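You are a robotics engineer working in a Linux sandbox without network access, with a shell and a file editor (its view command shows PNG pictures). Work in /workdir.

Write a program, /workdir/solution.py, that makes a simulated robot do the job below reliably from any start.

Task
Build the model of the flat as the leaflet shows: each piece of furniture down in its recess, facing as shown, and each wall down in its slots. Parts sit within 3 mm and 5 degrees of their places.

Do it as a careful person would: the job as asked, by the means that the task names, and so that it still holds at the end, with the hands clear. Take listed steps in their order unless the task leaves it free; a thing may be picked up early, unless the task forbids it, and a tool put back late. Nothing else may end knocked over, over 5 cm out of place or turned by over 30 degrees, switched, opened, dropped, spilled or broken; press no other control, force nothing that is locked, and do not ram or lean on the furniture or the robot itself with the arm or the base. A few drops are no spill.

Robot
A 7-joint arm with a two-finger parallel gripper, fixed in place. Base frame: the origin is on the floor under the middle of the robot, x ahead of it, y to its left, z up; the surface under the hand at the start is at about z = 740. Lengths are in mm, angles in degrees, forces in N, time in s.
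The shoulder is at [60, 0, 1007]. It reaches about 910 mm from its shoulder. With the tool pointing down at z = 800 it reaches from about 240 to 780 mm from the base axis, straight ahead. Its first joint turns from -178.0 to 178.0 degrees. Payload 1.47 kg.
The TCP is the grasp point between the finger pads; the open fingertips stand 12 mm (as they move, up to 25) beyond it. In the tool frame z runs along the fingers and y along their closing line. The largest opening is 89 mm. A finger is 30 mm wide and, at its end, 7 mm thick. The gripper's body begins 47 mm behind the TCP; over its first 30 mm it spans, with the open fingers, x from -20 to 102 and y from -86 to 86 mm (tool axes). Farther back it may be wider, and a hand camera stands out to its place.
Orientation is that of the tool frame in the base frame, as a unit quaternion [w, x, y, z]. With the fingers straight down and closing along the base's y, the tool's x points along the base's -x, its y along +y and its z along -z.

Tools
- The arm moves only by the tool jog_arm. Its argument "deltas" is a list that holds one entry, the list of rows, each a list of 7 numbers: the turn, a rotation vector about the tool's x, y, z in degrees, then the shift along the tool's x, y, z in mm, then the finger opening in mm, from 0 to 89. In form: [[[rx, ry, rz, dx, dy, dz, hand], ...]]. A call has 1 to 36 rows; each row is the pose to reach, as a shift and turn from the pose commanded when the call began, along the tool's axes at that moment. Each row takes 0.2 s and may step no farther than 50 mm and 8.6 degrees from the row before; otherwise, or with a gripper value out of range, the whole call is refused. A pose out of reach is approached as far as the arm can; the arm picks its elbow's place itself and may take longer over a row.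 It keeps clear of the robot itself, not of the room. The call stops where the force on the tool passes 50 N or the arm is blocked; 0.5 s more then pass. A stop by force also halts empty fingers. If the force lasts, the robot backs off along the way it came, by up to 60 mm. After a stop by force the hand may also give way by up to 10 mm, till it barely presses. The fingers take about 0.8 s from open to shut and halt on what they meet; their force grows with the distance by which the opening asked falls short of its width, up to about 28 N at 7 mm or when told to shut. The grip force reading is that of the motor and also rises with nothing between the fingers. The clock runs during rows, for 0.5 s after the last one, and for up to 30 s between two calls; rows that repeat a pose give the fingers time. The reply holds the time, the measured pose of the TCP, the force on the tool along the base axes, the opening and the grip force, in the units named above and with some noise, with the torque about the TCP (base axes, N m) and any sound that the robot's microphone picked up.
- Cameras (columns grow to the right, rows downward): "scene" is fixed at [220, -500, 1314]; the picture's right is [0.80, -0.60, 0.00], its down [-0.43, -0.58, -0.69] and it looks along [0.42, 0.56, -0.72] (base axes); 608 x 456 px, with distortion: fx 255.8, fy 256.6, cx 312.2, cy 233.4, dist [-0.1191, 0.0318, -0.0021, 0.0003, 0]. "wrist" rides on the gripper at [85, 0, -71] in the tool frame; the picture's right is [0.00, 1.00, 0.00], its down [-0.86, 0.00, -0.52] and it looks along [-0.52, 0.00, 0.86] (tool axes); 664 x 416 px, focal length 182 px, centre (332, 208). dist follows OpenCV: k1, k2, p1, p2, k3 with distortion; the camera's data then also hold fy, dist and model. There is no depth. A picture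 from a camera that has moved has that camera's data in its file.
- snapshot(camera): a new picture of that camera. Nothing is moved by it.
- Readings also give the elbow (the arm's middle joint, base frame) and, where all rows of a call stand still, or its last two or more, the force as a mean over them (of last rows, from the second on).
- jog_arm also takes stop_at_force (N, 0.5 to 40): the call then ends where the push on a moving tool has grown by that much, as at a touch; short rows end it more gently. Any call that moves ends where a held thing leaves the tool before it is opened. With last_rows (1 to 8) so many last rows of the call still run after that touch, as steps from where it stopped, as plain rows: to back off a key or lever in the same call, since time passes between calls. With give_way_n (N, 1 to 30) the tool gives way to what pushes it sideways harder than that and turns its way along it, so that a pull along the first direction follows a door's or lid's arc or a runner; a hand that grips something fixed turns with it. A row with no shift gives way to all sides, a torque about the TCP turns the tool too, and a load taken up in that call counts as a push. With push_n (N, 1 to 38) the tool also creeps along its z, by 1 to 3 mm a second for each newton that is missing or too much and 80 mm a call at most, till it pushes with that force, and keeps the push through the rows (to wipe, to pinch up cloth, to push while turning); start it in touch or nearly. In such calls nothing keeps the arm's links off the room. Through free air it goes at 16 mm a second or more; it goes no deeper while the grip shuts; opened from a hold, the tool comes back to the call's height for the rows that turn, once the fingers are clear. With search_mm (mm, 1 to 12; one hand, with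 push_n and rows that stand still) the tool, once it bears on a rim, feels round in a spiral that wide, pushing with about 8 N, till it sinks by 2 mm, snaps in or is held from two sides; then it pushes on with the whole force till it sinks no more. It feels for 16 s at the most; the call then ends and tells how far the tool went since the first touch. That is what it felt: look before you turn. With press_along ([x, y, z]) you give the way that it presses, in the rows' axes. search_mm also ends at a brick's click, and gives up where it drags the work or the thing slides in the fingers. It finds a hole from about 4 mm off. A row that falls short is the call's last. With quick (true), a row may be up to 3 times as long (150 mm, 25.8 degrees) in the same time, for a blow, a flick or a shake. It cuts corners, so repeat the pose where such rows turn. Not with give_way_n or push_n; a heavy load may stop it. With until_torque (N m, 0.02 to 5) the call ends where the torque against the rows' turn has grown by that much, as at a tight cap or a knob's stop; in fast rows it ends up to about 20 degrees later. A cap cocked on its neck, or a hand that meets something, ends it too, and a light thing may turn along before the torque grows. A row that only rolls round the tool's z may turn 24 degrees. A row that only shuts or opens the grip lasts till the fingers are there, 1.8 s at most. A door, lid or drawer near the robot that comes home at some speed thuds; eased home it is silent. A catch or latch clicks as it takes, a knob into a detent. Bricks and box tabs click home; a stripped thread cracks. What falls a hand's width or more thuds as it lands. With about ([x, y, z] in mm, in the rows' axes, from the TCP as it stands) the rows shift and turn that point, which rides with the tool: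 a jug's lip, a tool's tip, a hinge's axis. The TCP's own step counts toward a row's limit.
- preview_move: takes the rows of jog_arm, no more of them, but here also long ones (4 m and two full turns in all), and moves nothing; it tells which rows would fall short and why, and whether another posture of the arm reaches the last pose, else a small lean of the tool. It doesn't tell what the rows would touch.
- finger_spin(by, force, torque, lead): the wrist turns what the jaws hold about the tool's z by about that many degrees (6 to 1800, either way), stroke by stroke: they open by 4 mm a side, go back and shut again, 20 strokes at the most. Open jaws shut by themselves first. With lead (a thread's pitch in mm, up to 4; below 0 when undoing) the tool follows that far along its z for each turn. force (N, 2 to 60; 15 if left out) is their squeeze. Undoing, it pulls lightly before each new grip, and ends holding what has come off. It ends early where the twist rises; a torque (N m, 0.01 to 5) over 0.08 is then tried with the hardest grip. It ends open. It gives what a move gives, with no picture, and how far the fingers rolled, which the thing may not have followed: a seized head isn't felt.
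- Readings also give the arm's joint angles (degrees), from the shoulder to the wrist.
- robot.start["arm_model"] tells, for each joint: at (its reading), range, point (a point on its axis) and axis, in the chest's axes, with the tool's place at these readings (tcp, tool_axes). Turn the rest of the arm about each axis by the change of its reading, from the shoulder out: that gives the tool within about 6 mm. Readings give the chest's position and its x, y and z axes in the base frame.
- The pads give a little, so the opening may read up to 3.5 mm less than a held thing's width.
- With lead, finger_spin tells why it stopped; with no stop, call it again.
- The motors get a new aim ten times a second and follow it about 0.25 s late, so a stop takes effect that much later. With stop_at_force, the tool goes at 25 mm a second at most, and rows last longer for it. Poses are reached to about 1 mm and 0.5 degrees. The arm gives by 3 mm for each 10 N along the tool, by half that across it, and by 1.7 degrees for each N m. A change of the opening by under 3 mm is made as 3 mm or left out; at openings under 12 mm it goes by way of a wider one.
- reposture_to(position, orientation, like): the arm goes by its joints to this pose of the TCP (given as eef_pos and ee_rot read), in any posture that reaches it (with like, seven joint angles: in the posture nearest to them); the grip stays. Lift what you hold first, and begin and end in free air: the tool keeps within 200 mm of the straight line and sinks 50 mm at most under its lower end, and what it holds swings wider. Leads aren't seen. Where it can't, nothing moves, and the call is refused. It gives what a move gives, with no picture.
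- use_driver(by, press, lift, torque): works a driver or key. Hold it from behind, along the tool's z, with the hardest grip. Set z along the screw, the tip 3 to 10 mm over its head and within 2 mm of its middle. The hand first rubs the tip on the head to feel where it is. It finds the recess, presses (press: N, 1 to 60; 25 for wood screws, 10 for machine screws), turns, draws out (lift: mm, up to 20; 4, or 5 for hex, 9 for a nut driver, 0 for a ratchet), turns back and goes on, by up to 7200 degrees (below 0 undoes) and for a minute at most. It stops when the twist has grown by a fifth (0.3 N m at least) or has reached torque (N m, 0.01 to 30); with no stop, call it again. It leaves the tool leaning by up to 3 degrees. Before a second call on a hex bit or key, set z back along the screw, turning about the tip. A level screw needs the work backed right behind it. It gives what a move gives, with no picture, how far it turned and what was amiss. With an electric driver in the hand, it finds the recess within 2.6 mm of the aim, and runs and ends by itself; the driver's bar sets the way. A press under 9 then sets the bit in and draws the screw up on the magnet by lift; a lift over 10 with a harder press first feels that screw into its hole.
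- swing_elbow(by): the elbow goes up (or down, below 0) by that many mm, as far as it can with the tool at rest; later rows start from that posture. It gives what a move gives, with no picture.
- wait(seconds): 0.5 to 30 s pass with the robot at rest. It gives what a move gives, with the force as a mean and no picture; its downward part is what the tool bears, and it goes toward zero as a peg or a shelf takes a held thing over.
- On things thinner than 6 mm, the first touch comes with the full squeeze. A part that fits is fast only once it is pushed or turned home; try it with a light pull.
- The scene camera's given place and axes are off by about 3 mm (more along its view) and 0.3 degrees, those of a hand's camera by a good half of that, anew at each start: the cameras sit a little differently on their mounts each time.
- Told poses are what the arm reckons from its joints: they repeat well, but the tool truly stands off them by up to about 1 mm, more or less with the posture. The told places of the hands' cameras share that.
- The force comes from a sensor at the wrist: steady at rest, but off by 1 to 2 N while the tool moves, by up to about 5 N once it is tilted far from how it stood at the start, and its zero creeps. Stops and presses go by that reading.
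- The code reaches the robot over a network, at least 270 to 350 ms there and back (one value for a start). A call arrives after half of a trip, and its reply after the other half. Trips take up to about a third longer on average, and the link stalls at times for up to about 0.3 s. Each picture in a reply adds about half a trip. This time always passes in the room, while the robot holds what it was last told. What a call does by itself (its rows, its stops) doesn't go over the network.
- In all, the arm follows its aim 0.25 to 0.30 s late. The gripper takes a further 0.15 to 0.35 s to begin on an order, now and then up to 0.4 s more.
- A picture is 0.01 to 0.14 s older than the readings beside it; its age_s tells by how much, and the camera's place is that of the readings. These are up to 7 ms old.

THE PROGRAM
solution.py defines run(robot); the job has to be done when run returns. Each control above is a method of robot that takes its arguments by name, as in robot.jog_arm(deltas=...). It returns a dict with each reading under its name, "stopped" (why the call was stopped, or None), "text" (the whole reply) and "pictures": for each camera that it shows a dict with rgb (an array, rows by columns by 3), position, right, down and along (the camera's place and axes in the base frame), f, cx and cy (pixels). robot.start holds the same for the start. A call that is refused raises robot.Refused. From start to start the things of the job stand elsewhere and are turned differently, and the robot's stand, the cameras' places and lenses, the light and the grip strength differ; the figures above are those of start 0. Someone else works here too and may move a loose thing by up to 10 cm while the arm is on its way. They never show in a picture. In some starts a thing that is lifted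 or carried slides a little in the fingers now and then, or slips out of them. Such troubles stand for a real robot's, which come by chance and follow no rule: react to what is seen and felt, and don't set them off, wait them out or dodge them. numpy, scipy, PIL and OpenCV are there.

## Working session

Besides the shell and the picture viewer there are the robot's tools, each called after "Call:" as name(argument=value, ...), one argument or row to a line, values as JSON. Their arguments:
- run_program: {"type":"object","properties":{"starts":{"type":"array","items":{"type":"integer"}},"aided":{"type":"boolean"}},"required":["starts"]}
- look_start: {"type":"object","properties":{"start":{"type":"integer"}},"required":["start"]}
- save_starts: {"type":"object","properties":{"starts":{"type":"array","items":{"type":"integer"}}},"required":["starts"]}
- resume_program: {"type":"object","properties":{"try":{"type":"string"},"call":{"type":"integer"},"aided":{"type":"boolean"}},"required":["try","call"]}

Start 0 reads:
time: 0.0
eef_pos: [427.4, 300.8, 1091.8]
ee_rot: [0.0, 0.0, 1.0, 0.0]
force: [0.0, 0.0, 0.0]
torque: [0.0, 0.0, 0.0]
opening: 89.0
gripper_force: 0.0
joint angles: [39.1, -0.5, 0.2, 97.0, 0.0, 83.6, -140.7]
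elbow: [98.9, 32.0, 1299.9]
chest position: [0.1, 0.1, 1007.0]
chest axes: [[1.0, 0.0, 0.0], [0.0, 1.0, 0.0], [0.0, 0.0, 1.0]]
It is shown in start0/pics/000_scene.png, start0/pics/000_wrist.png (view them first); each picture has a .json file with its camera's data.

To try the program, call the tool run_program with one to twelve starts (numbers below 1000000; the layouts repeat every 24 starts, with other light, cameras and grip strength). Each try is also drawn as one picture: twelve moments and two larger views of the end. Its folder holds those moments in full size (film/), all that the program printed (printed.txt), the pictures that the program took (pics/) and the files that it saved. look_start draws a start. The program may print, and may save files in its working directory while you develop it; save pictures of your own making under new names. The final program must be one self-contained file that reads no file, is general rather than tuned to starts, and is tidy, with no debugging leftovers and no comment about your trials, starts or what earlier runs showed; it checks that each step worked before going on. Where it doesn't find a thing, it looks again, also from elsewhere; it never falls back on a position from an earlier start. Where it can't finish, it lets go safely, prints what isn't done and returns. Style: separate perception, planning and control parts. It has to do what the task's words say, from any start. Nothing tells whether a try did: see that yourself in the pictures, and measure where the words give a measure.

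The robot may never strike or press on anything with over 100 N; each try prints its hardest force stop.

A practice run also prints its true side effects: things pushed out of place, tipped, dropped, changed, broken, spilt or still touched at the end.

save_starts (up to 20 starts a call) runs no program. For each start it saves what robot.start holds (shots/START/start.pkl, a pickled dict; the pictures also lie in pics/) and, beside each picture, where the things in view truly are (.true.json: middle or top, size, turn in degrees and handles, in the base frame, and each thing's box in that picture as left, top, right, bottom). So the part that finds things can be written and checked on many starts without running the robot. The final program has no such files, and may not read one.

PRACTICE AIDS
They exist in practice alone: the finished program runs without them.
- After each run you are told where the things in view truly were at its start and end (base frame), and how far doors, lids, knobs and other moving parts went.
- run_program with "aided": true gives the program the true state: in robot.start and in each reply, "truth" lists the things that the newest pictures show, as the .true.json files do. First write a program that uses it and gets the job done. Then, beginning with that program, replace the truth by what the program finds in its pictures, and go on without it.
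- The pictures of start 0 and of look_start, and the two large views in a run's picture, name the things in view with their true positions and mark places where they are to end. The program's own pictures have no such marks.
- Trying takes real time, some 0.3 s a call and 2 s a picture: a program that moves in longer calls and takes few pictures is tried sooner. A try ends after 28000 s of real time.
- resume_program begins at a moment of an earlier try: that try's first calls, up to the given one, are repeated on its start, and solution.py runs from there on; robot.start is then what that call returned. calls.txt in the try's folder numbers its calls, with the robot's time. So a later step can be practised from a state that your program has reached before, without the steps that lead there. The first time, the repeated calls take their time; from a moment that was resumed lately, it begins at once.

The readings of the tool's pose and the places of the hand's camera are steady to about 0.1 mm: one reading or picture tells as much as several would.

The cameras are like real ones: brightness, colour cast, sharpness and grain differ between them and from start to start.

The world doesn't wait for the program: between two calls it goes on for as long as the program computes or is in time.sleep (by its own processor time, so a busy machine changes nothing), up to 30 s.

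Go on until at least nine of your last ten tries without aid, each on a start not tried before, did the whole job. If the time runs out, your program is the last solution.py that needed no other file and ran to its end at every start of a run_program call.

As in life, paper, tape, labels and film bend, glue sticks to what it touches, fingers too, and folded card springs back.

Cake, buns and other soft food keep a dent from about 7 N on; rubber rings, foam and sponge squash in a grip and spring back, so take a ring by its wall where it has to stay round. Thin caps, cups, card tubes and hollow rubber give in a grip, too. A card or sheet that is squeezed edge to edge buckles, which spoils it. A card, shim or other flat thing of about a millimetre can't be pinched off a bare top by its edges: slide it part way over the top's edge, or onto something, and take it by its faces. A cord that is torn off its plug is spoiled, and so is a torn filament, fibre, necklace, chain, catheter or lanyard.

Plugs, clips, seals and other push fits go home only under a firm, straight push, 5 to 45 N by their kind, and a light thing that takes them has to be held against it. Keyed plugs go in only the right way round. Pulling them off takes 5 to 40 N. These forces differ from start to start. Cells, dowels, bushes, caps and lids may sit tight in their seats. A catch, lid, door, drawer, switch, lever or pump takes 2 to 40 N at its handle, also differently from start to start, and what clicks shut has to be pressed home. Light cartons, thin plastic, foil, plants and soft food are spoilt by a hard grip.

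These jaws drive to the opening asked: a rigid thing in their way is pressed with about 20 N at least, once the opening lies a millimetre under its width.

```bash
cd /workdir; ls -laR . | head -50; cat start0/pics/*.json; nproc; free -g; python3 -c "import cv2, scipy, numpy; print(cv2.__version__, scipy.__version__, numpy.__version__)"
```

```text
.:
total 16
drwxr-xr-x  4 agent agent 4096 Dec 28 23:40 .
drwxr-xr-x 22 root  root  4096 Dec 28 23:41 ..
drwxr-xr-x  2 agent agent 4096 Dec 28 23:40 pics
drwxr-xr-x  3 agent agent 4096 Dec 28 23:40 start0

./pics:
total 8
drwxr-xr-x 2 agent agent 4096 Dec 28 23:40 .
drwxr-xr-x 4 agent agent 4096 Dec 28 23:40 ..

./start0:
total 12
drwxr-xr-x 3 agent agent 4096 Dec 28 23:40 .
drwxr-xr-x 4 agent agent 4096 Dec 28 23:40 ..
drwxr-xr-x 2 agent agent 4096 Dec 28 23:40 pics

./start0/pics:
total 840
drwxr-xr-x 2 agent agent   4096 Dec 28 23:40 .
drwxr-xr-x 3 agent agent   4096 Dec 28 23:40 ..
-rw-r--r-- 1 agent agent    276 Jan  1  1970 000_scene.json
-rw-r--r-- 1 agent agent 460644 Jan  1  1970 000_scene.png
-rw-r--r-- 1 agent agent    190 Jan  1  1970 000_wrist.json
-rw-r--r-- 1 agent agent 380924 Jan  1  1970 000_wrist.png
{"position": [220.0, -500.0, 1314.0], "right": [0.7996, -0.6006, 0.0], "down": [-0.4321, -0.5753, -0.6945], "along": [0.4171, 0.5553, -0.7195], "f": 255.8, "cx": 312.2, "cy": 233.4, "fy": 256.6, "dist": [-0.1191, 0.0318, -0.0021, 0.0003, 0], "model": "radial", "age_s": 0.037}{"position": [341.7, 299.7, 1162.1], "right": [-0.0001, 1.0, 0.0001], "down": [0.8566, 0.0, 0.5159], "along": [0.5159, 0.0001, -0.8566], "f": 182.5, "cx": 332.0, "cy": 208.0, "age_s": 0.022}2
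               total        used        free      shared  buff/cache   available
Mem:               3           0           3           0           0           3
Swap:              0           0           0
4.12.0 1.16.1 2.3.5
```

View /workdir/start0/pics/000_scene.png

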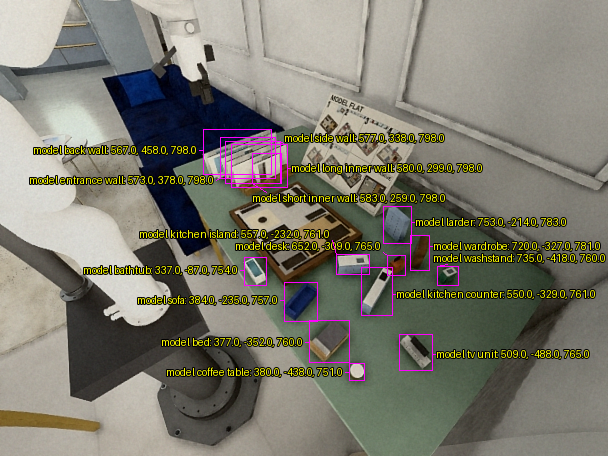

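View /workdir/start0/pics/000_wrist.png

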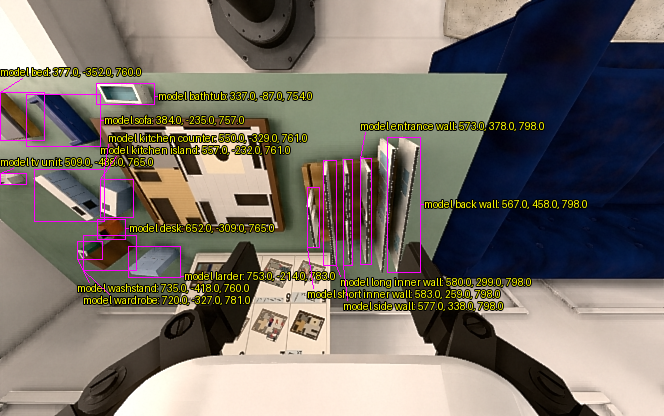

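Call:
save_starts(
  starts=[0,1,2,3,4,5,6,7,8,9,10,11],
)

```text
shots/0: start.pkl, pics/000_scene.true.json, pics/000_wrist.true.json
shots/1: start.pkl, pics/000_scene.true.json, pics/000_wrist.true.json
shots/2: start.pkl, pics/000_scene.true.json, pics/000_wrist.true.json
shots/3: start.pkl, pics/000_scene.true.json, pics/000_wrist.true.json
shots/4: start.pkl, pics/000_scene.true.json, pics/000_wrist.true.json
shots/5: start.pkl, pics/000_scene.true.json, pics/000_wrist.true.json
shots/6: start.pkl, pics/000_scene.true.json, pics/000_wrist.true.json
shots/7: start.pkl, pics/000_scene.true.json, pics/000_wrist.true.json
shots/8: start.pkl, pics/000_scene.true.json, pics/000_wrist.true.json
shots/9: start.pkl, pics/000_scene.true.json, pics/000_wrist.true.json
shots/10: start.pkl, pics/000_scene.true.json, pics/000_wrist.true.json
shots/11: start.pkl, pics/000_scene.true.json, pics/000_wrist.true.json
```

Call:
look_start(
  start=1,
)

```text
time: 0.0
eef_pos: [217.4, 433.3, 1005.9]
ee_rot: [0.0, 0.0, 1.0, 0.0]
force: [0.0, 0.0, 0.0]
torque: [0.0, 0.0, 0.0]
opening: 88.8
gripper_force: 0.1
joint angles: [69.9, -2.9, 0.2, 113.8, 0.0, 69.1, -109.9]
elbow: [73.1, 34.9, 1302.0]
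chest position: [0.1, -0.1, 1007.0]
chest axes: [[1.0, -0.0002, 0.0], [0.0002, 1.0, 0.0], [0.0, 0.0, 1.0]]
pictures: runs/002_start1/pics/000_scene.png, runs/002_start1/pics/000_wrist.png
```

```bash
cd /workdir; ls -R shots/0 runs; cat shots/0/pics/000_scene.true.json; echo; python3 -c "
import pickle
d=pickle.load(open('shots/0/start.pkl','rb'))
for k,v in d.items():
    if k=='pictures':
        for c,p in v.items(): print(c,{a:(b if a!='rgb' else b.shape) for a,b in p.items()})
    else: print(k,v)
"
```

```text
runs:
002_start1

runs/002_start1:
pics

runs/002_start1/pics:
000_scene.json
000_scene.png
000_wrist.json
000_wrist.png

shots/0:
pics
start.pkl

shots/0/pics:
000_scene.json
000_scene.png
000_scene.true.json
000_wrist.json
000_wrist.png
000_wrist.true.json
{"time_s": 0.0, "things": [{"name": "model sofa", "centre": [384.0, -235.0, 757.0], "size": [88.0, 34.0, 34.0], "yaw": 16.0, "tilt": 0, "foot_top_z": [740.0, 774.0], "box": [284, 282, 317, 321]}, {"name": "model coffee table", "centre": [380.0, -438.0, 751.0], "size": [28.0, 28.0, 23.0], "yaw": 80.0, "tilt": 0, "foot_top_z": [740.0, 763.0], "box": [349, 363, 364, 380]}, {"name": "model tv unit", "centre": [509.0, -488.0, 765.0], "size": [70.0, 16.0, 50.0], "yaw": -95.0, "tilt": 0, "foot_top_z": [740.0, 790.0], "box": [399, 334, 432, 370]}, {"name": "model bed", "centre": [377.0, -352.0, 760.0], "size": [46.0, 80.0, 40.0], "yaw": 98.0, "tilt": 0, "foot_top_z": [740.0, 780.0], "box": [309, 320, 349, 362]}, {"name": "model bathtub", "centre": [337.0, -87.0, 754.0], "size": [66.0, 30.0, 28.0], "yaw": -92.0, "tilt": 0, "foot_top_z": [740.0, 768.0], "box": [244, 257, 266, 285]}, {"name": "model washstand", "centre": [735.0, -418.0, 760.0], "size": [34.0, 20.0, 40.0], "yaw": -16.0, "tilt": 0, "foot_top_z": [740.0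, 780.0], "box": [437, 266, 458, 285]}, {"name": "model desk", "centre": [652.0, -309.0, 765.0], "size": [38.0, 22.0, 50.0], "yaw": -7.0, "tilt": 0, "foot_top_z": [740.0, 790.0], "box": [387, 255, 405, 275]}, {"name": "model kitchen island", "centre": [557.0, -232.0, 761.0], "size": [80.0, 32.0, 42.0], "yaw": -33.0, "tilt": 0, "foot_top_z": [740.0, 782.0], "box": [336, 254, 369, 274]}, {"name": "model kitchen counter", "centre": [550.0, -329.0, 761.0], "size": [120.0, 24.0, 42.0], "yaw": -161.0, "tilt": 0, "foot_top_z": [740.0, 782.0], "box": [361, 267, 392, 315]}, {"name": "model larder", "centre": [753.0, -214.0, 783.0], "size": [70.0, 24.0, 86.0], "yaw": -98.0, "tilt": 0, "foot_top_z": [740.0, 826.0], "box": [383, 206, 411, 243]}, {"name": "model wardrobe", "centre": [720.0, -327.0, 781.0], "size": [52.0, 24.0, 82.0], "yaw": 29.0, "tilt": 0, "foot_top_z": [740.0, 822.0], "box": [410, 235, 429, 270]}, {"name": "model long inner wall", "centre": [580.0, 299.0, 798.0], "size": [238.0, 6.0, 100.0], "yaw": 5.0, "tilt": 0, "foot_top_z": [748.0, 848.0], "box": [231, 144, 287, 187]}, {"name": "model short inner wall", "centre": [583.0, 259.0, 798.0], "size": [110.0, 6.0, 100.0], "yaw": 5.0, "tilt": 0, "foot_top_z": [748.0, 848.0], "box": [252, 153, 281, 183]}, {"name": "model entrance wall", "centre": [573.0, 378.0, 798.0], "size": [238.0, 6.0, 100.0], "yaw": 5.0, "tilt": 0, "foot_top_z": [748.0, 848.0], "box": [220, 137, 275, 178]}, {"name": "model side wall", "centre": [577.0, 338.0, 798.0], "size": [238.0, 6.0, 100.0], "yaw": 5.0, "tilt": 0, "foot_top_z": [748.0, 848.0], "box": [225, 141, 280, 183]}, {"name": "model back wall", "centre": [567.0, 458.0, 798.0], "size": [312.0, 6.0, 100.0], "yaw": 5.0, "tilt": 0, "foot_top_z": [748.0, 848.0], "box": [203, 129, 271, 174]}]}
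stopped None
text time: 0.0
eef_pos: [427.4, 300.8, 1091.8]
ee_rot: [0.0, 0.0, 1.0, 0.0]
force: [0.0, 0.0, 0.0]
torque: [0.0, 0.0, 0.0]
opening: 89.0
gripper_force: 0.0
joint angles: [39.1, -0.5, 0.2, 97.0, 0.0, 83.6, -140.7]
elbow: [98.9, 32.0, 1299.9]
chest position: [0.1, 0.1, 1007.0]
chest axes: [[1.0, 0.0, 0.0], [0.0, 1.0, 0.0], [0.0, 0.0, 1.0]]
time 0.0
eef_pos [427.4, 300.8, 1091.8]
ee_rot [0.0, 0.0, 1.0, 0.0]
force [0.0, 0.0, 0.0]
torque [0.0, 0.0, 0.0]
opening 89.0
gripper_force 0.0
joint angles [39.1, -0.5, 0.2, 97.0, 0.0, 83.6, -140.7]
elbow [98.9, 32.0, 1299.9]
chest position [0.1, 0.1, 1007.0]
chest axes [[1.0, 0.0, 0.0], [0.0, 1.0, 0.0], [0.0, 0.0, 1.0]]
scene {'position': array([ 220., -500., 1314.]), 'right': array([ 0.7996, -0.6006,  0.    ]), 'down': array([-0.4321, -0.5753, -0.6945]), 'along': array([ 0.4171,  0.5553, -0.7195]), 'f': 255.8, 'cx': 312.2, 'cy': 233.4, 'fy': 256.6, 'dist': array([-0.1191,  0.0318, -0.0021,  0.0003,  0.    ]), 'model': 'radial', 'age_s': 0.037, 'rgb': (456, 608, 3)}
wrist {'position': array([ 341.7,  299.7, 1162.1]), 'right': array([-1.e-04,  1.e+00,  1.e-04]), 'down': array([0.8566, 0.    , 0.5159]), 'along': array([ 5.159e-01,  1.000e-04, -8.566e-01]), 'f': 182.5, 'cx': 332.0, 'cy': 208.0, 'age_s': 0.022, 'rgb': (416, 664, 3)}
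arm_model {'at': [39.05, -0.5, 0.25, 96.99, -0.01, 83.56, -140.72], 'range': [[-175.0, 175.0], [-116.0, 118.0], [-175.0, 175.0], [-3.0, 181.0], [-175.0, 175.0], [-95.0, 178.0], [-175.0, 175.0]], 'point': [[60.0, 0.0, 0.0], [60.0, 0.0, 0.0], [58.0, -1.6, 293.0], [98.6, 31.6, 293.4], [368.7, 252.7, 331.8], [368.7, 252.7, 331.8], [427.5, 300.8, 234.7]], 'axis': [[0.0, 0.0, 1.0], [-0.6301, 0.7765, 0.0], [-0.0068, -0.0055, 1.0], [-0.6334, 0.7738, 0.0], [0.7689, 0.6293, -0.113], [-0.6334, 0.7738, -0.0002], [-0.0006, -0.0007, -1.0]], 'slides': [False, False, False, False, False, False, False], 'tcp': [427.4, 300.7, 84.9], 'tool_axes': [[-1.0, -0.0005, 0.0006], [-0.0005, 1.0, -0.0007], [-0.0006, -0.0007, -1.0]]}
```

View /workdir/runs/002_start1/pics/000_scene.png

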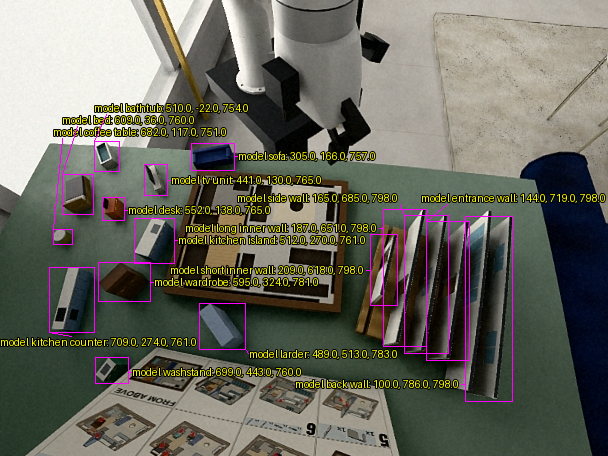

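```bash
cd /workdir; mkdir -p dev; cat > dev/mont.py <<'E'
import cv2,sys,numpy as np
def mont(files,out,cols=3,scale=1.0):
    ims=[cv2.imread(f) if isinstance(f,str) else f for f in files]
    h=max(i.shape[0] for i in ims); w=max(i.shape[1] for i in ims)
    rows=(len(ims)+cols-1)//cols
    M=np.zeros((rows*h,cols*w,3),np.uint8)
    for k,i in enumerate(ims):
        M[k//cols*h:k//cols*h+i.shape[0],k%cols*w:k%cols*w+i.shape[1]]=i
    if scale!=1: M=cv2.resize(M,None,fx=scale,fy=scale,interpolation=cv2.INTER_CUBIC if scale>1 else cv2.INTER_AREA)
    cv2.imwrite(out,M)
if __name__=='__main__':
    mont(sys.argv[4:],sys.argv[1],int(sys.argv[2]),float(sys.argv[3]))
E
python3 dev/mont.py dev/m1.png 3 1 shots/{0,1,2,3,4,5}/pics/000_scene.png; python3 dev/mont.py dev/m2.png 3 1 shots/{6,7,8,9,10,11}/pics/000_scene.png;  python3 dev/mont.py dev/m3.png 3 1 shots/{0,1,2,3,4,5,6,7,8,9,10,11}/pics/000_wrist.png
python3 - <<'E'
import pickle,json
for s in range(12):
    d=pickle.load(open(f'shots/{s}/start.pkl','rb'))
    print(s,d['eef_pos'],d['ee_rot'],d['joint angles'],d['chest position'],d['arm_model']['point'][0])
    for c,p in d['pictures'].items(): print('   ',c,p['position'],p['along'],p['f'],p['cx'],p['cy'],p.get('dist'),p['rgb'].shape)
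E
```

```text
0 [427.4, 300.8, 1091.8] [0.0, 0.0, 1.0, 0.0] [39.1, -0.5, 0.2, 97.0, 0.0, 83.6, -140.7] [0.1, 0.1, 1007.0] [60.0, 0.0, 0.0]
    scene [ 220. -500. 1314.] [ 0.4171  0.5553 -0.7195] 255.8 312.2 233.4 [-0.1191  0.0318 -0.0021  0.0003  0.    ] (456, 608, 3)
    wrist [ 341.7  299.7 1162.1] [ 5.159e-01  1.000e-04 -8.566e-01] 182.5 332.0 208.0 None (416, 664, 3)
1 [217.4, 433.3, 1005.9] [0.0, 0.0, 1.0, 0.0] [69.9, -2.9, 0.2, 113.8, 0.0, 69.1, -109.9] [0.1, -0.1, 1007.0] [60.0, 0.0, 0.0]
    scene [ 400.  650. 1314.] [-0.2468 -0.3022 -0.9208] 299.0 312.2 233.4 [-0.1191  0.0318 -0.0021  0.0003  0.    ] (456, 608, 3)
    wrist [ 133.3  434.  1075.7] [ 5.177e-01  2.000e-04 -8.556e-01] 182.5 332.0 208.0 None (416, 664, 3)
2 [462.3, 71.2, 1008.8] [0.0, 0.001, 1.0, 0.0] [90.2, -38.9, -63.3, 121.5, -34.6, 80.4, -140.3] [0.0, 0.2, 1007.0] [60.0, 0.0, 0.0]
    scene [ 220.   650.  1474.1] [ 0.182  -0.3223 -0.929 ] 248.5 312.2 233.4 [-0.1191  0.0318 -0.0021  0.0003  0.    ] (456, 608, 3)
    wrist [ 378.7   71.1 1078.5] [ 5.159e-01 -2.000e-04 -8.567e-01] 182.5 332.0 208.0 None (416, 664, 3)
3 [447.0, -119.3, 1043.1] [0.0, 0.0, 1.0, 0.0] [-100.9, -43.4, 60.8, 116.7, 36.8, 88.4, 130.4] [0.1, 0.0, 1006.9] [60.0, 0.0, 0.0]
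    scene [  50.  -500.  1474.1] [ 0.4899  0.2822 -0.8248] 304.4 312.2 233.4 [-0.1191  0.0318 -0.0021  0.0003  0.    ] (456, 608, 3)
    wrist [ 363.  -119.7 1113.2] [ 5.180e-01  3.000e-04 -8.554e-01] 182.5 332.0 208.0 None (416, 664, 3)
4 [180.4, 366.3, 1036.3] [0.0, 0.0, 1.0, 0.0] [72.7, -18.1, -0.8, 123.9, -0.3, 74.2, -108.0] [0.2, 0.1, 1007.0] [60.0, 0.0, 0.0]
    scene [ 400.  650. 1474.] [-0.1028 -0.303  -0.9474] 364.7 312.2 233.4 [-0.1191  0.0318 -0.0021  0.0003  0.    ] (456, 608, 3)
    wrist [  96.3  366.9 1106.2] [ 5.173e-01 -7.000e-04 -8.558e-01] 182.5 332.0 208.0 None (416, 664, 3)
5 [371.7, 124.3, 1094.8] [0.001, -0.001, 1.0, 0.0] [69.4, -35.1, -33.4, 121.1, -18.5, 89.3, -138.8] [-0.0, 0.1, 1006.9] [60.0, 0.0, 0.0]
    scene [ 220.  -500.  1314.1] [ 0.6595  0.2972 -0.6905] 234.6 312.2 233.4 [-0.1191  0.0318 -0.0021  0.0003  0.    ] (456, 608, 3)
    wrist [ 287.5  124.4 1164.8] [ 0.5182  0.0012 -0.8553] 182.5 332.0 208.0 None (416, 664, 3)
6 [75.0, 423.0, 1015.0] [0.0, 0.001, 1.0, 0.001] [87.2, -10.5, 0.7, 120.2, 0.2, 70.2, -92.1] [-0.0, 0.0, 1007.1] [60.0, 0.0, 0.0]
    scene [ 220.  650. 1474.] [-0.0722 -0.2942 -0.953 ] 266.5 312.2 233.4 [-0.1191  0.0318 -0.0021  0.0003  0.    ] (456, 608, 3)
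    wrist [  -9.7  422.1 1085.1] [ 0.517  0.    -0.856] 182.5 332.0 208.0 None (416, 664, 3)
7 [475.2, 8.6, 1066.3] [0.0, 0.0, 1.0, 0.0] [84.9, -38.3, -61.4, 111.6, -33.0, 89.3, -149.8] [0.1, 0.1, 1007.2] [60.0, 0.0, 0.0]
    scene [ 220.  650. 1474.] [-0.071  -0.5264 -0.8473] 256.6 312.2 233.4 [-0.1191  0.0318 -0.0021  0.0003  0.    ] (456, 608, 3)
    wrist [ 389.2    8.8 1136.5] [ 0.5181 -0.     -0.8554] 182.5 332.0 208.0 None (416, 664, 3)
8 [448.6, -115.4, 1028.7] [0.0, -0.001, 1.0, 0.0] [-102.1, -46.3, 62.1, 118.5, 39.8, 88.1, 128.8] [0.1, -0.1, 1006.9] [60.0, 0.0, 0.0]
    scene [  50. -500. 1474.] [ 0.4715  0.2083 -0.8569] 266.6 312.2 233.4 [-0.1191  0.0318 -0.0021  0.0003  0.    ] (456, 608, 3)
    wrist [ 363.7 -116.4 1098.6] [ 5.175e-01  1.000e-04 -8.557e-01] 182.5 332.0 208.0 None (416, 664, 3)
9 [452.8, -96.6, 1004.3] [0.0, -0.001, 1.0, 0.0] [-99.3, -47.5, 64.0, 122.0, 41.7, 85.3, 130.5] [0.1, 0.2, 1007.0] [60.0, 0.0, 0.0]
    scene [  50.   650.  1314.1] [ 0.4781 -0.7102 -0.5168] 325.9 312.2 233.4 [-0.1191  0.0318 -0.0021  0.0003  0.    ] (456, 608, 3)
    wrist [ 368.7  -96.3 1074.1] [ 0.5171  0.0014 -0.8559] 182.5 332.0 208.0 None (416, 664, 3)
10 [240.9, -275.1, 988.1] [0.0, 0.0, 1.0, 0.0] [-56.6, -28.5, -0.1, 140.2, -0.1, 68.2, 123.4] [0.2, -0.0, 1006.9] [60.0, 0.0, 0.0]
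    scene [ 220.  500. 1314.] [ 0.2675 -0.4744 -0.8387] 239.4 312.2 233.4 [-0.1191  0.0318 -0.0021  0.0003  0.    ] (456, 608, 3)
    wrist [ 155.  -274.6 1057.9] [ 0.5165 -0.0015 -0.8563] 182.5 332.0 208.0 None (416, 664, 3)
11 [458.1, 136.1, 1063.0] [-0.001, -0.001, 1.0, 0.0] [94.9, -29.1, -60.4, 112.0, -25.1, 84.1, -139.3] [-0.0, 0.1, 1007.0] [60.0, 0.0, 0.0]
    scene [  50.  650. 1474.] [ 0.4771 -0.4715 -0.7417] 340.9 312.2 233.4 [-0.1191  0.0318 -0.0021  0.0003  0.    ] (456, 608, 3)
    wrist [ 372.4  135.7 1133. ] [ 5.17e-01  3.00e-04 -8.56e-01] 182.5 332.0 208.0 None (416, 664, 3)
```

View /workdir/dev/m1.png

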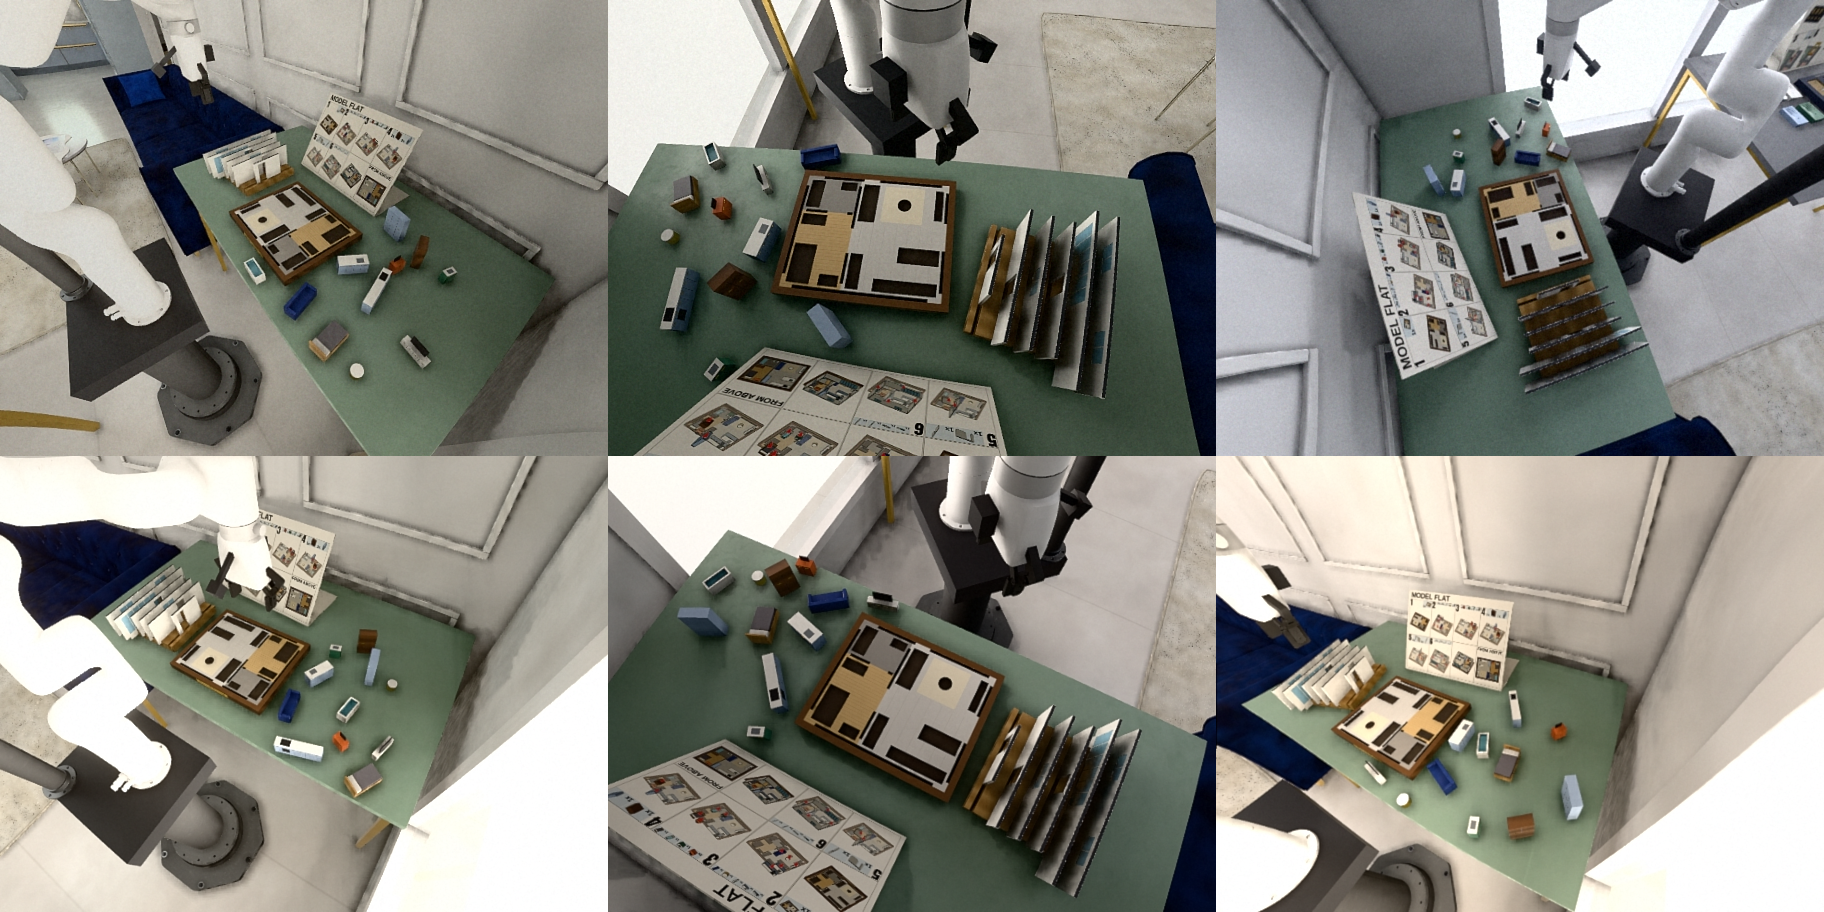

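View /workdir/dev/m2.png

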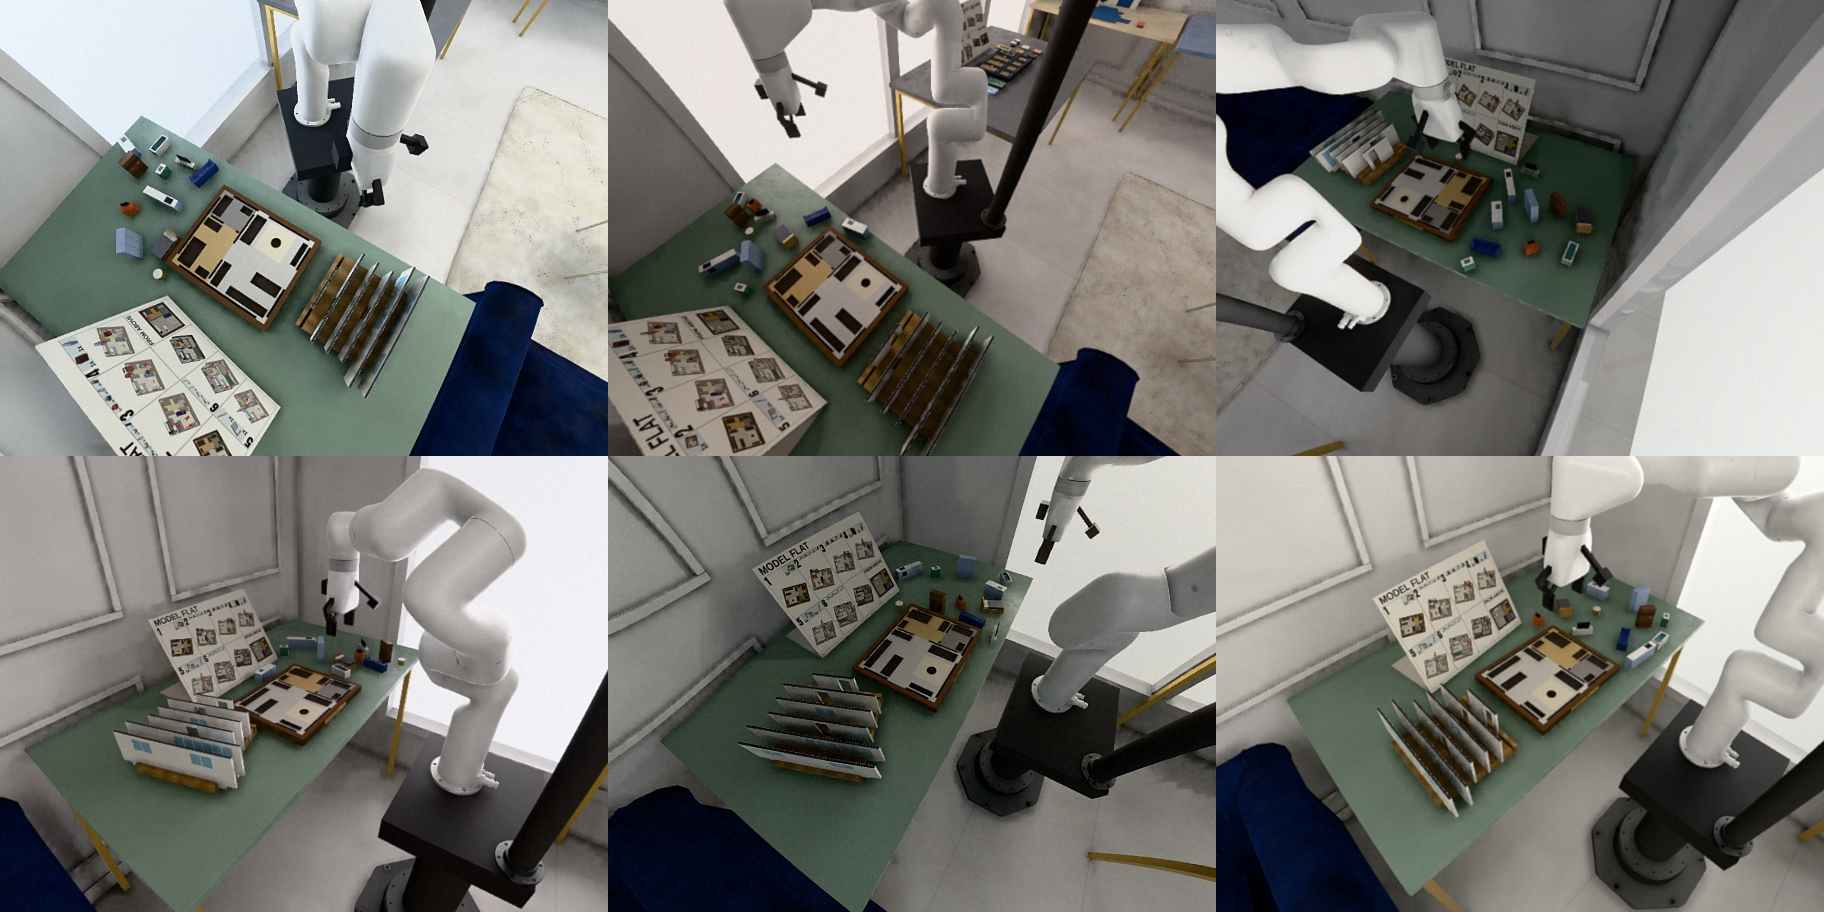

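View /workdir/dev/m3.png

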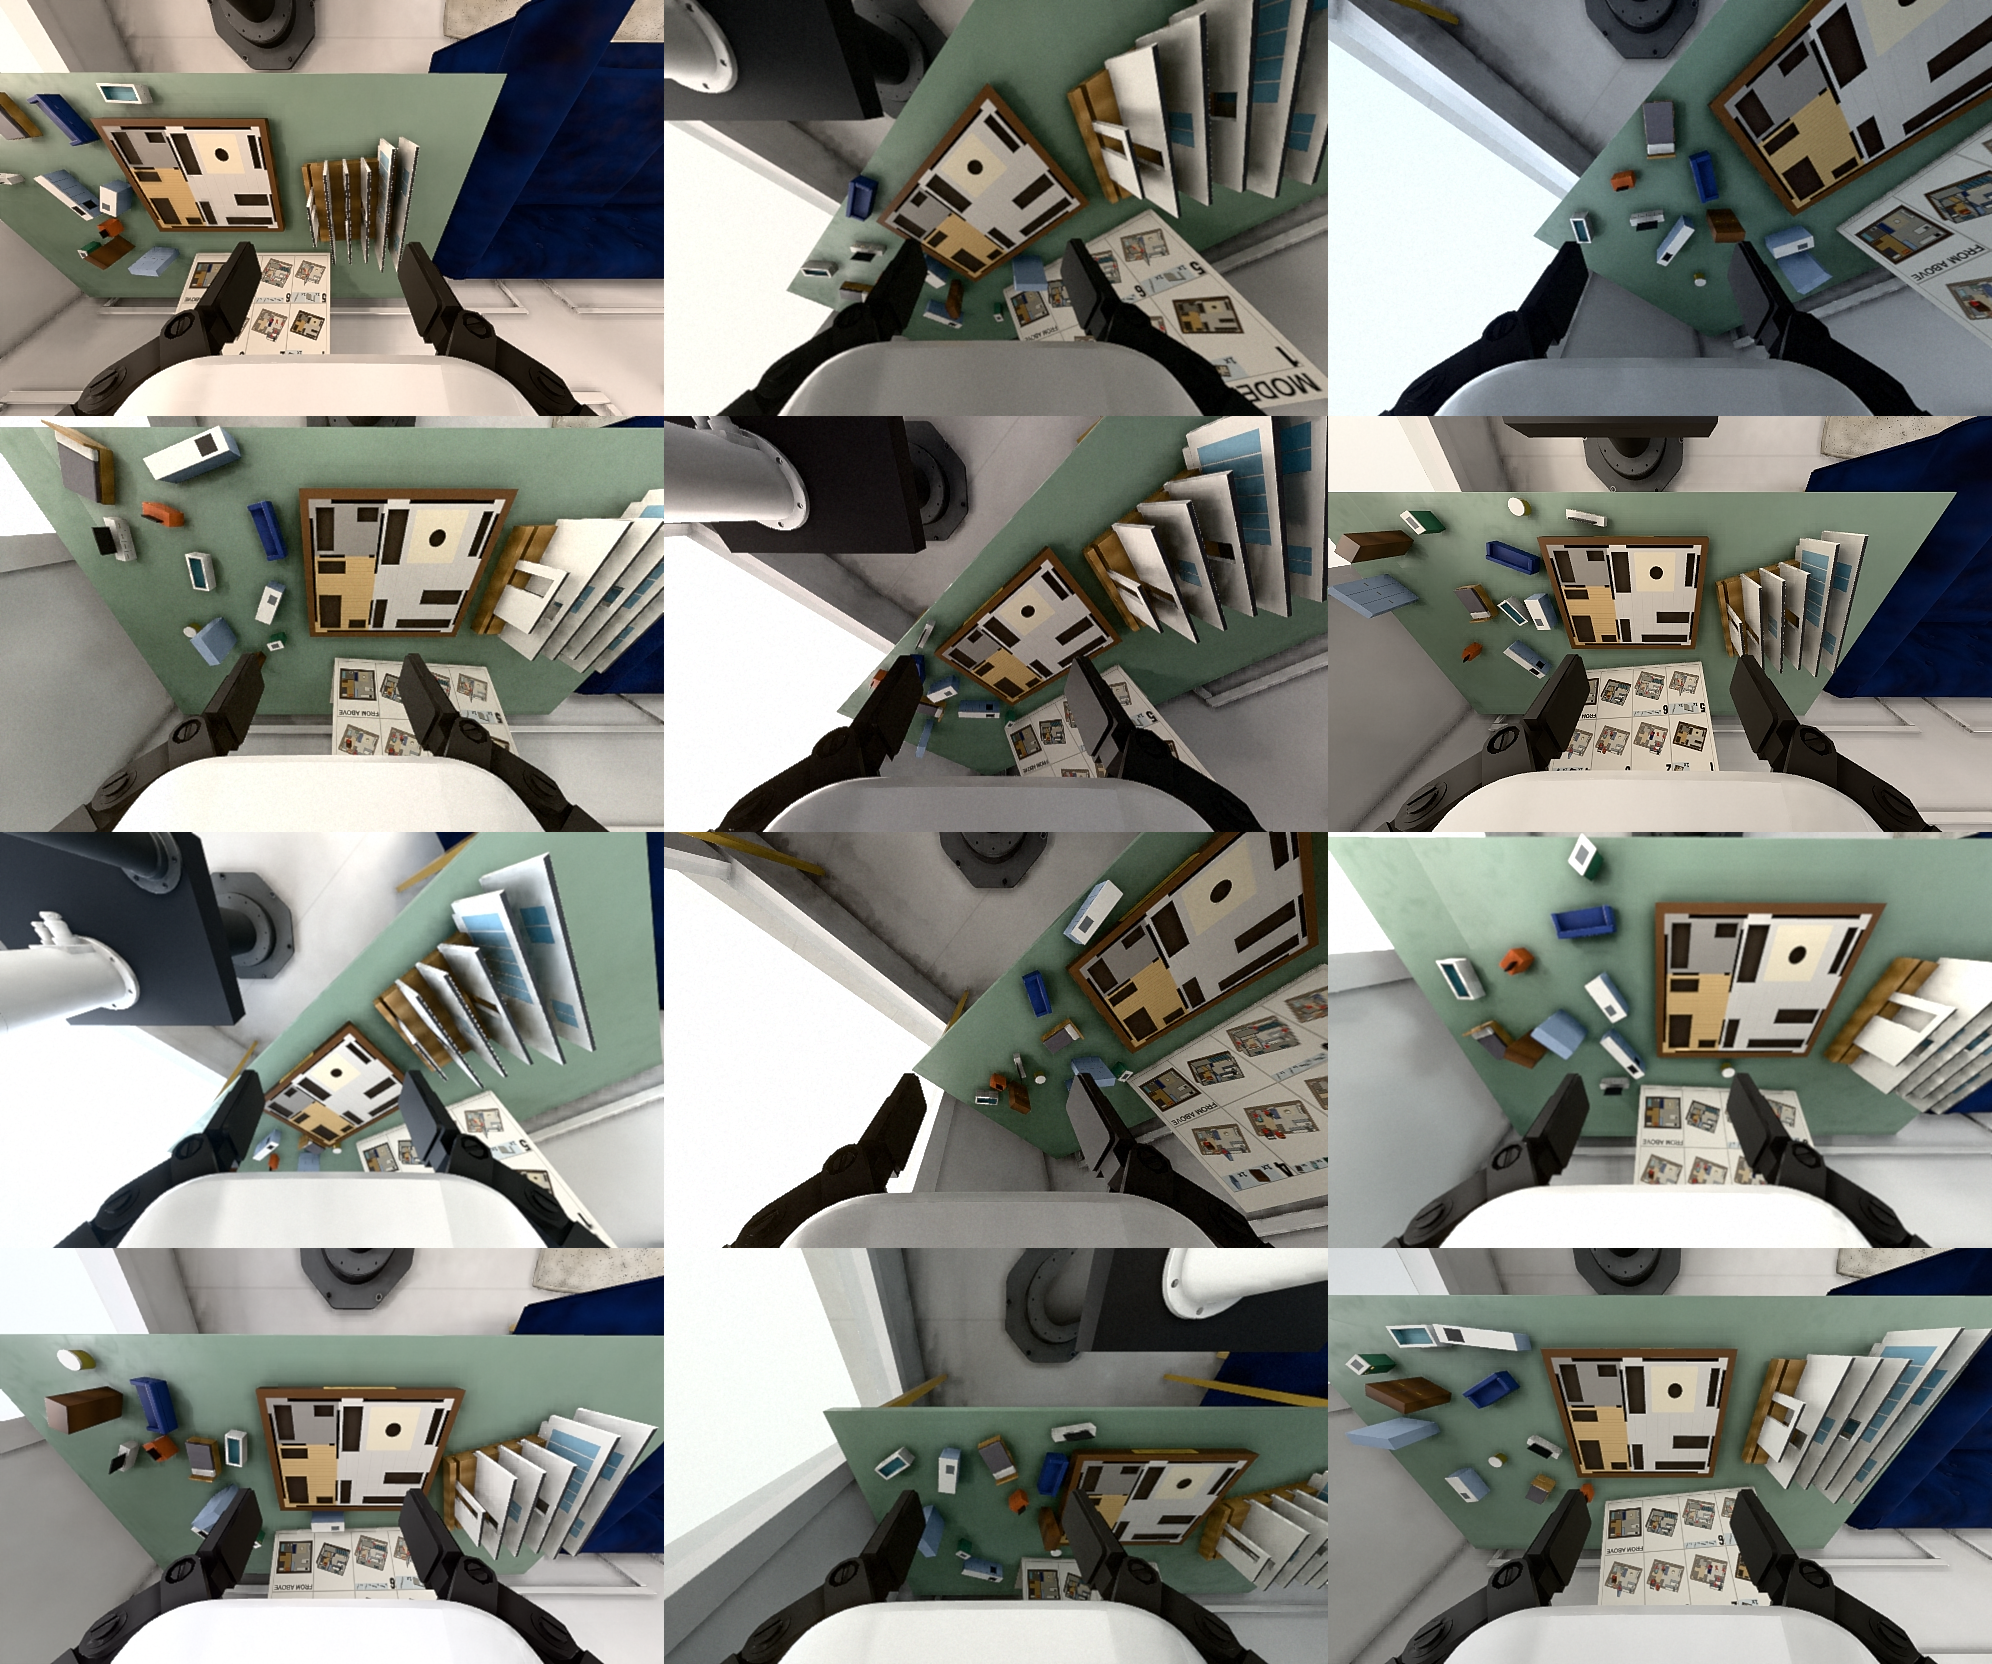

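Call:
save_starts(
  starts=[12,13,14,15,16,17,18,19,20,21,22,23],
)

```text
shots/12: start.pkl, pics/000_scene.true.json, pics/000_wrist.true.json
shots/13: start.pkl, pics/000_scene.true.json, pics/000_wrist.true.json
shots/14: start.pkl, pics/000_scene.true.json, pics/000_wrist.true.json
shots/15: start.pkl, pics/000_scene.true.json, pics/000_wrist.true.json
shots/16: start.pkl, pics/000_scene.true.json, pics/000_wrist.true.json
shots/17: start.pkl, pics/000_scene.true.json, pics/000_wrist.true.json
shots/18: start.pkl, pics/000_scene.true.json, pics/000_wrist.true.json
shots/19: start.pkl, pics/000_scene.true.json, pics/000_wrist.true.json
shots/20: start.pkl, pics/000_scene.true.json, pics/000_wrist.true.json
shots/21: start.pkl, pics/000_scene.true.json, pics/000_wrist.true.json
shots/22: start.pkl, pics/000_scene.true.json, pics/000_wrist.true.json
shots/23: start.pkl, pics/000_scene.true.json, pics/000_wrist.true.json
```

```bash
cd /workdir; python3 - <<'E'
import pickle,json,collections,numpy as np
sizes=collections.defaultdict(set)
for s in range(12):
    T={}
    for c in ['scene','wrist']:
        j=json.load(open(f'shots/{s}/pics/000_{c}.true.json'))
        for t in j['things']: T[t['name']]=t
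        if set(j)!={'time_s','things'}: print(j.keys())
    for n,t in T.items(): sizes[n].add((tuple(t['size']),tuple(t['foot_top_z']),tuple(sorted(t.keys()))))
    print(s,len(T),[(n[6:],t['centre'][:2],t['yaw']) for n,t in T.items() if 'wall' in n])
for n,v in sizes.items(): print(n,[x[:2] for x in v], set(x[2] for x in v) if n=='model sofa' else '')
E
```

```text
0 16 [('long inner wall', [580.0, 299.0], 5.0), ('short inner wall', [583.0, 259.0], 5.0), ('entrance wall', [573.0, 378.0], 5.0), ('side wall', [577.0, 338.0], 5.0), ('back wall', [567.0, 458.0], 5.0)]
1 16 [('long inner wall', [187.0, 651.0], 33.0), ('short inner wall', [209.0, 618.0], 33.0), ('entrance wall', [144.0, 719.0], 33.0), ('side wall', [165.0, 685.0], 33.0), ('back wall', [100.0, 786.0], 33.0)]
2 16 [('long inner wall', [176.0, 549.0], 48.0), ('short inner wall', [206.0, 523.0], 48.0), ('entrance wall', [117.0, 603.0], 48.0), ('side wall', [146.0, 576.0], 48.0), ('back wall', [57.0, 656.0], 48.0)]
3 16 [('long inner wall', [488.0, 270.0], 2.0), ('short inner wall', [489.0, 230.0], 2.0), ('entrance wall', [486.0, 350.0], 2.0), ('side wall', [487.0, 310.0], 2.0), ('back wall', [483.0, 430.0], 2.0)]
4 16 [('long inner wall', [201.0, 640.0], 42.0), ('short inner wall', [228.0, 610.0], 42.0), ('entrance wall', [147.0, 700.0], 42.0), ('side wall', [174.0, 670.0], 42.0), ('back wall', [94.0, 759.0], 42.0)]
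5 16 [('long inner wall', [515.0, 339.0], 18.0), ('short inner wall', [527.0, 301.0], 18.0), ('entrance wall', [490.0, 415.0], 18.0), ('side wall', [502.0, 377.0], 18.0), ('back wall', [466.0, 491.0], 18.0)]
6 16 [('long inner wall', [150.0, 618.0], 44.0), ('short inner wall', [178.0, 589.0], 44.0), ('entrance wall', [95.0, 676.0], 44.0), ('side wall', [122.0, 647.0], 44.0), ('back wall', [40.0, 734.0], 44.0)]
7 16 [('long inner wall', [256.0, 576.0], 48.0), ('short inner wall', [286.0, 550.0], 48.0), ('entrance wall', [196.0, 629.0], 48.0), ('side wall', [226.0, 603.0], 48.0), ('back wall', [137.0, 682.0], 48.0)]
8 16 [('long inner wall', [520.0, 351.0], -9.0), ('short inner wall', [514.0, 312.0], -9.0), ('entrance wall', [533.0, 430.0], -9.0), ('side wall', [526.0, 391.0], -9.0), ('back wall', [545.0, 509.0], -9.0)]
9 16 [('long inner wall', [658.0, 229.0], 18.0), ('short inner wall', [670.0, 191.0], 18.0), ('entrance wall', [632.0, 305.0], 18.0), ('side wall', [645.0, 267.0], 18.0), ('back wall', [607.0, 381.0], 18.0)]
10 16 [('long inner wall', [561.0, 343.0], 21.0), ('short inner wall', [575.0, 306.0], 21.0), ('entrance wall', [532.0, 418.0], 21.0), ('side wall', [546.0, 380.0], 21.0), ('back wall', [503.0, 492.0], 21.0)]
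11 16 [('long inner wall', [506.0, 398.0], -2.0), ('short inner wall', [504.0, 358.0], -2.0), ('entrance wall', [508.0, 478.0], -2.0), ('side wall', [507.0, 438.0], -2.0), ('back wall', [510.0, 558.0], -2.0)]
model sofa [((88.0, 34.0, 34.0), (740.0, 774.0)), ((88.0, 34.0, 34.0), (740.0, 774.0))] {('centre', 'foot_top_z', 'name', 'size', 'tilt', 'yaw'), ('box', 'centre', 'foot_top_z', 'name', 'size', 'tilt', 'yaw')}
model coffee table [((28.0, 28.0, 23.0), (740.0, 763.0)), ((28.0, 28.0, 23.0), (740.0, 763.0))] 
model tv unit [((70.0, 16.0, 50.0), (740.0, 790.0)), ((70.0, 16.0, 50.0), (740.0, 790.0))] 
model bed [((46.0, 80.0, 40.0), (740.0, 780.0))] 
model bathtub [((66.0, 30.0, 28.0), (740.0, 768.0)), ((66.0, 30.0, 28.0), (740.0, 768.0))] 
model washstand [((34.0, 20.0, 40.0), (740.0, 780.0)), ((34.0, 20.0, 40.0), (740.0, 780.0))] 
model desk [((38.0, 22.0, 50.0), (740.0, 790.0)), ((38.0, 22.0, 50.0), (740.0, 790.0))] 
model kitchen island [((80.0, 32.0, 42.0), (740.0, 782.0)), ((80.0, 32.0, 42.0), (740.0, 782.0))] 
model kitchen counter [((120.0, 24.0, 42.0), (740.0, 782.0))] 
model larder [((70.0, 24.0, 86.0), (740.0, 826.0))] 
model wardrobe [((52.0, 24.0, 82.0), (740.0, 822.0)), ((52.0, 24.0, 82.0), (740.0, 822.0))] 
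model long inner wall [((238.0, 6.0, 100.0), (748.0, 848.0)), ((238.0, 6.0, 100.0), (748.0, 848.0))] 
model short inner wall [((110.0, 6.0, 100.0), (748.0, 848.0)), ((110.0, 6.0, 100.0), (748.0, 848.0))] 
model entrance wall [((238.0, 6.0, 100.0), (748.0, 848.0)), ((238.0, 6.0, 100.0), (748.0, 848.0))] 
model side wall [((238.0, 6.0, 100.0), (748.0, 848.0)), ((238.0, 6.0, 100.0), (748.0, 848.0))] 
model back wall [((312.0, 6.0, 100.0), (748.0, 848.0)), ((312.0, 6.0, 100.0), (748.0, 848.0))] 
```

```bash
cd /workdir; cat > dev/cam.py <<'E'
import numpy as np, cv2, pickle, json
def rays(p,uv):
    uv=np.asarray(uv,float).reshape(-1,2)
    K=np.array([[p['f'],0,p['cx']],[0,p.get('fy',p['f']),p['cy']],[0,0,1]])
    n=cv2.undistortPoints(uv.reshape(-1,1,2),K,np.array(p.get('dist',np.zeros(5)),float)).reshape(-1,2)
    R=np.array([p['right'],p['down'],p['along']])
    return np.c_[n,np.ones(len(n))]@R
def onz(p,uv,z):
    d=rays(p,uv); o=np.array(p['position'])
    return o+d*((z-o[2])/d[:,2:3])
def proj(p,X):
    R=np.array([p['right'],p['down'],p['along']])
    c=(np.asarray(X,float).reshape(-1,3)-np.array(p['position']))@R.T
    x=c[:,0]/c[:,2];y=c[:,1]/c[:,2]
    if 'dist' in p:
        k1,k2,p1,p2,k3=p['dist'];r2=x*x+y*y;g=1+k1*r2+k2*r2*r2+k3*r2**3
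        x,y=x*g+2*p1*x*y+p2*(r2+2*x*x),y*g+p1*(r2+2*y*y)+2*p2*x*y
    return np.c_[p['f']*x+p['cx'],p.get('fy',p['f'])*y+p['cy']]
def tri(ps,uvs):
    A=np.zeros((3,3));b=np.zeros(3)
    for p,uv in zip(ps,uvs):
        d=rays(p,uv)[0];d/=np.linalg.norm(d);M=np.eye(3)-np.outer(d,d);A+=M;b+=M@np.array(p['position'])
    return np.linalg.solve(A,b)
def start(s): return pickle.load(open(f'/workdir/shots/{s}/start.pkl','rb'))
def load(f):
    p=json.load(open(f[:-4]+'.json')); p['rgb']=cv2.imread(f)[:,:,::-1].copy()
    for k in ['position','right','down','along']: p[k]=np.array(p[k])
    return p
E
python3 - <<'E'
import sys; sys.path.insert(0,'dev')
from cam import *
np.set_printoptions(precision=1,suppress=True)
d=start(0);s=d['pictures']['scene'];w=d['pictures']['wrist']
print(onz(s,[(302,178),(378,215)],740))
print(onz(w,[(331,253),(196,253)],740))
for z in (900,950,1000): print(z,onz(s,[(330,93),(422,128)],z))
print('plate',onz(w,[(92,119),(266,119),(285,231),(155,231)],760))
print('table',onz(s,[(174,170),(307,125),(553,281)],740), onz(w,[(507,74),(0,72)],740))
E
```

```text
[[ 703.   210.4  740. ]
 [ 782.2 -121.8  740. ]]
[[ 762.5  296.6  740. ]
 [ 762.5 -131.4  740. ]]
900 [[1129.7  559.7  900. ]
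 [1157.2   20.8  900. ]]
950 [[1019.9  431.7  950. ]
 [1044.   -42.1  950. ]]
1000 [[ 910.   303.8 1000. ]
 [ 930.8 -105.  1000. ]]
plate [[ 377.4 -177.4  760. ]
 [ 377.3  168.5  760. ]
 [ 658.6  168.9  760. ]
 [ 658.6 -192.8  760. ]]
table [[ 302.5  603.9  740. ]
 [1020.2  612.6  740. ]
 [ 989.7 -624.7  740. ]] [[ 303.   627.4  740. ]
 [ 300.1 -318.9  740. ]]
```

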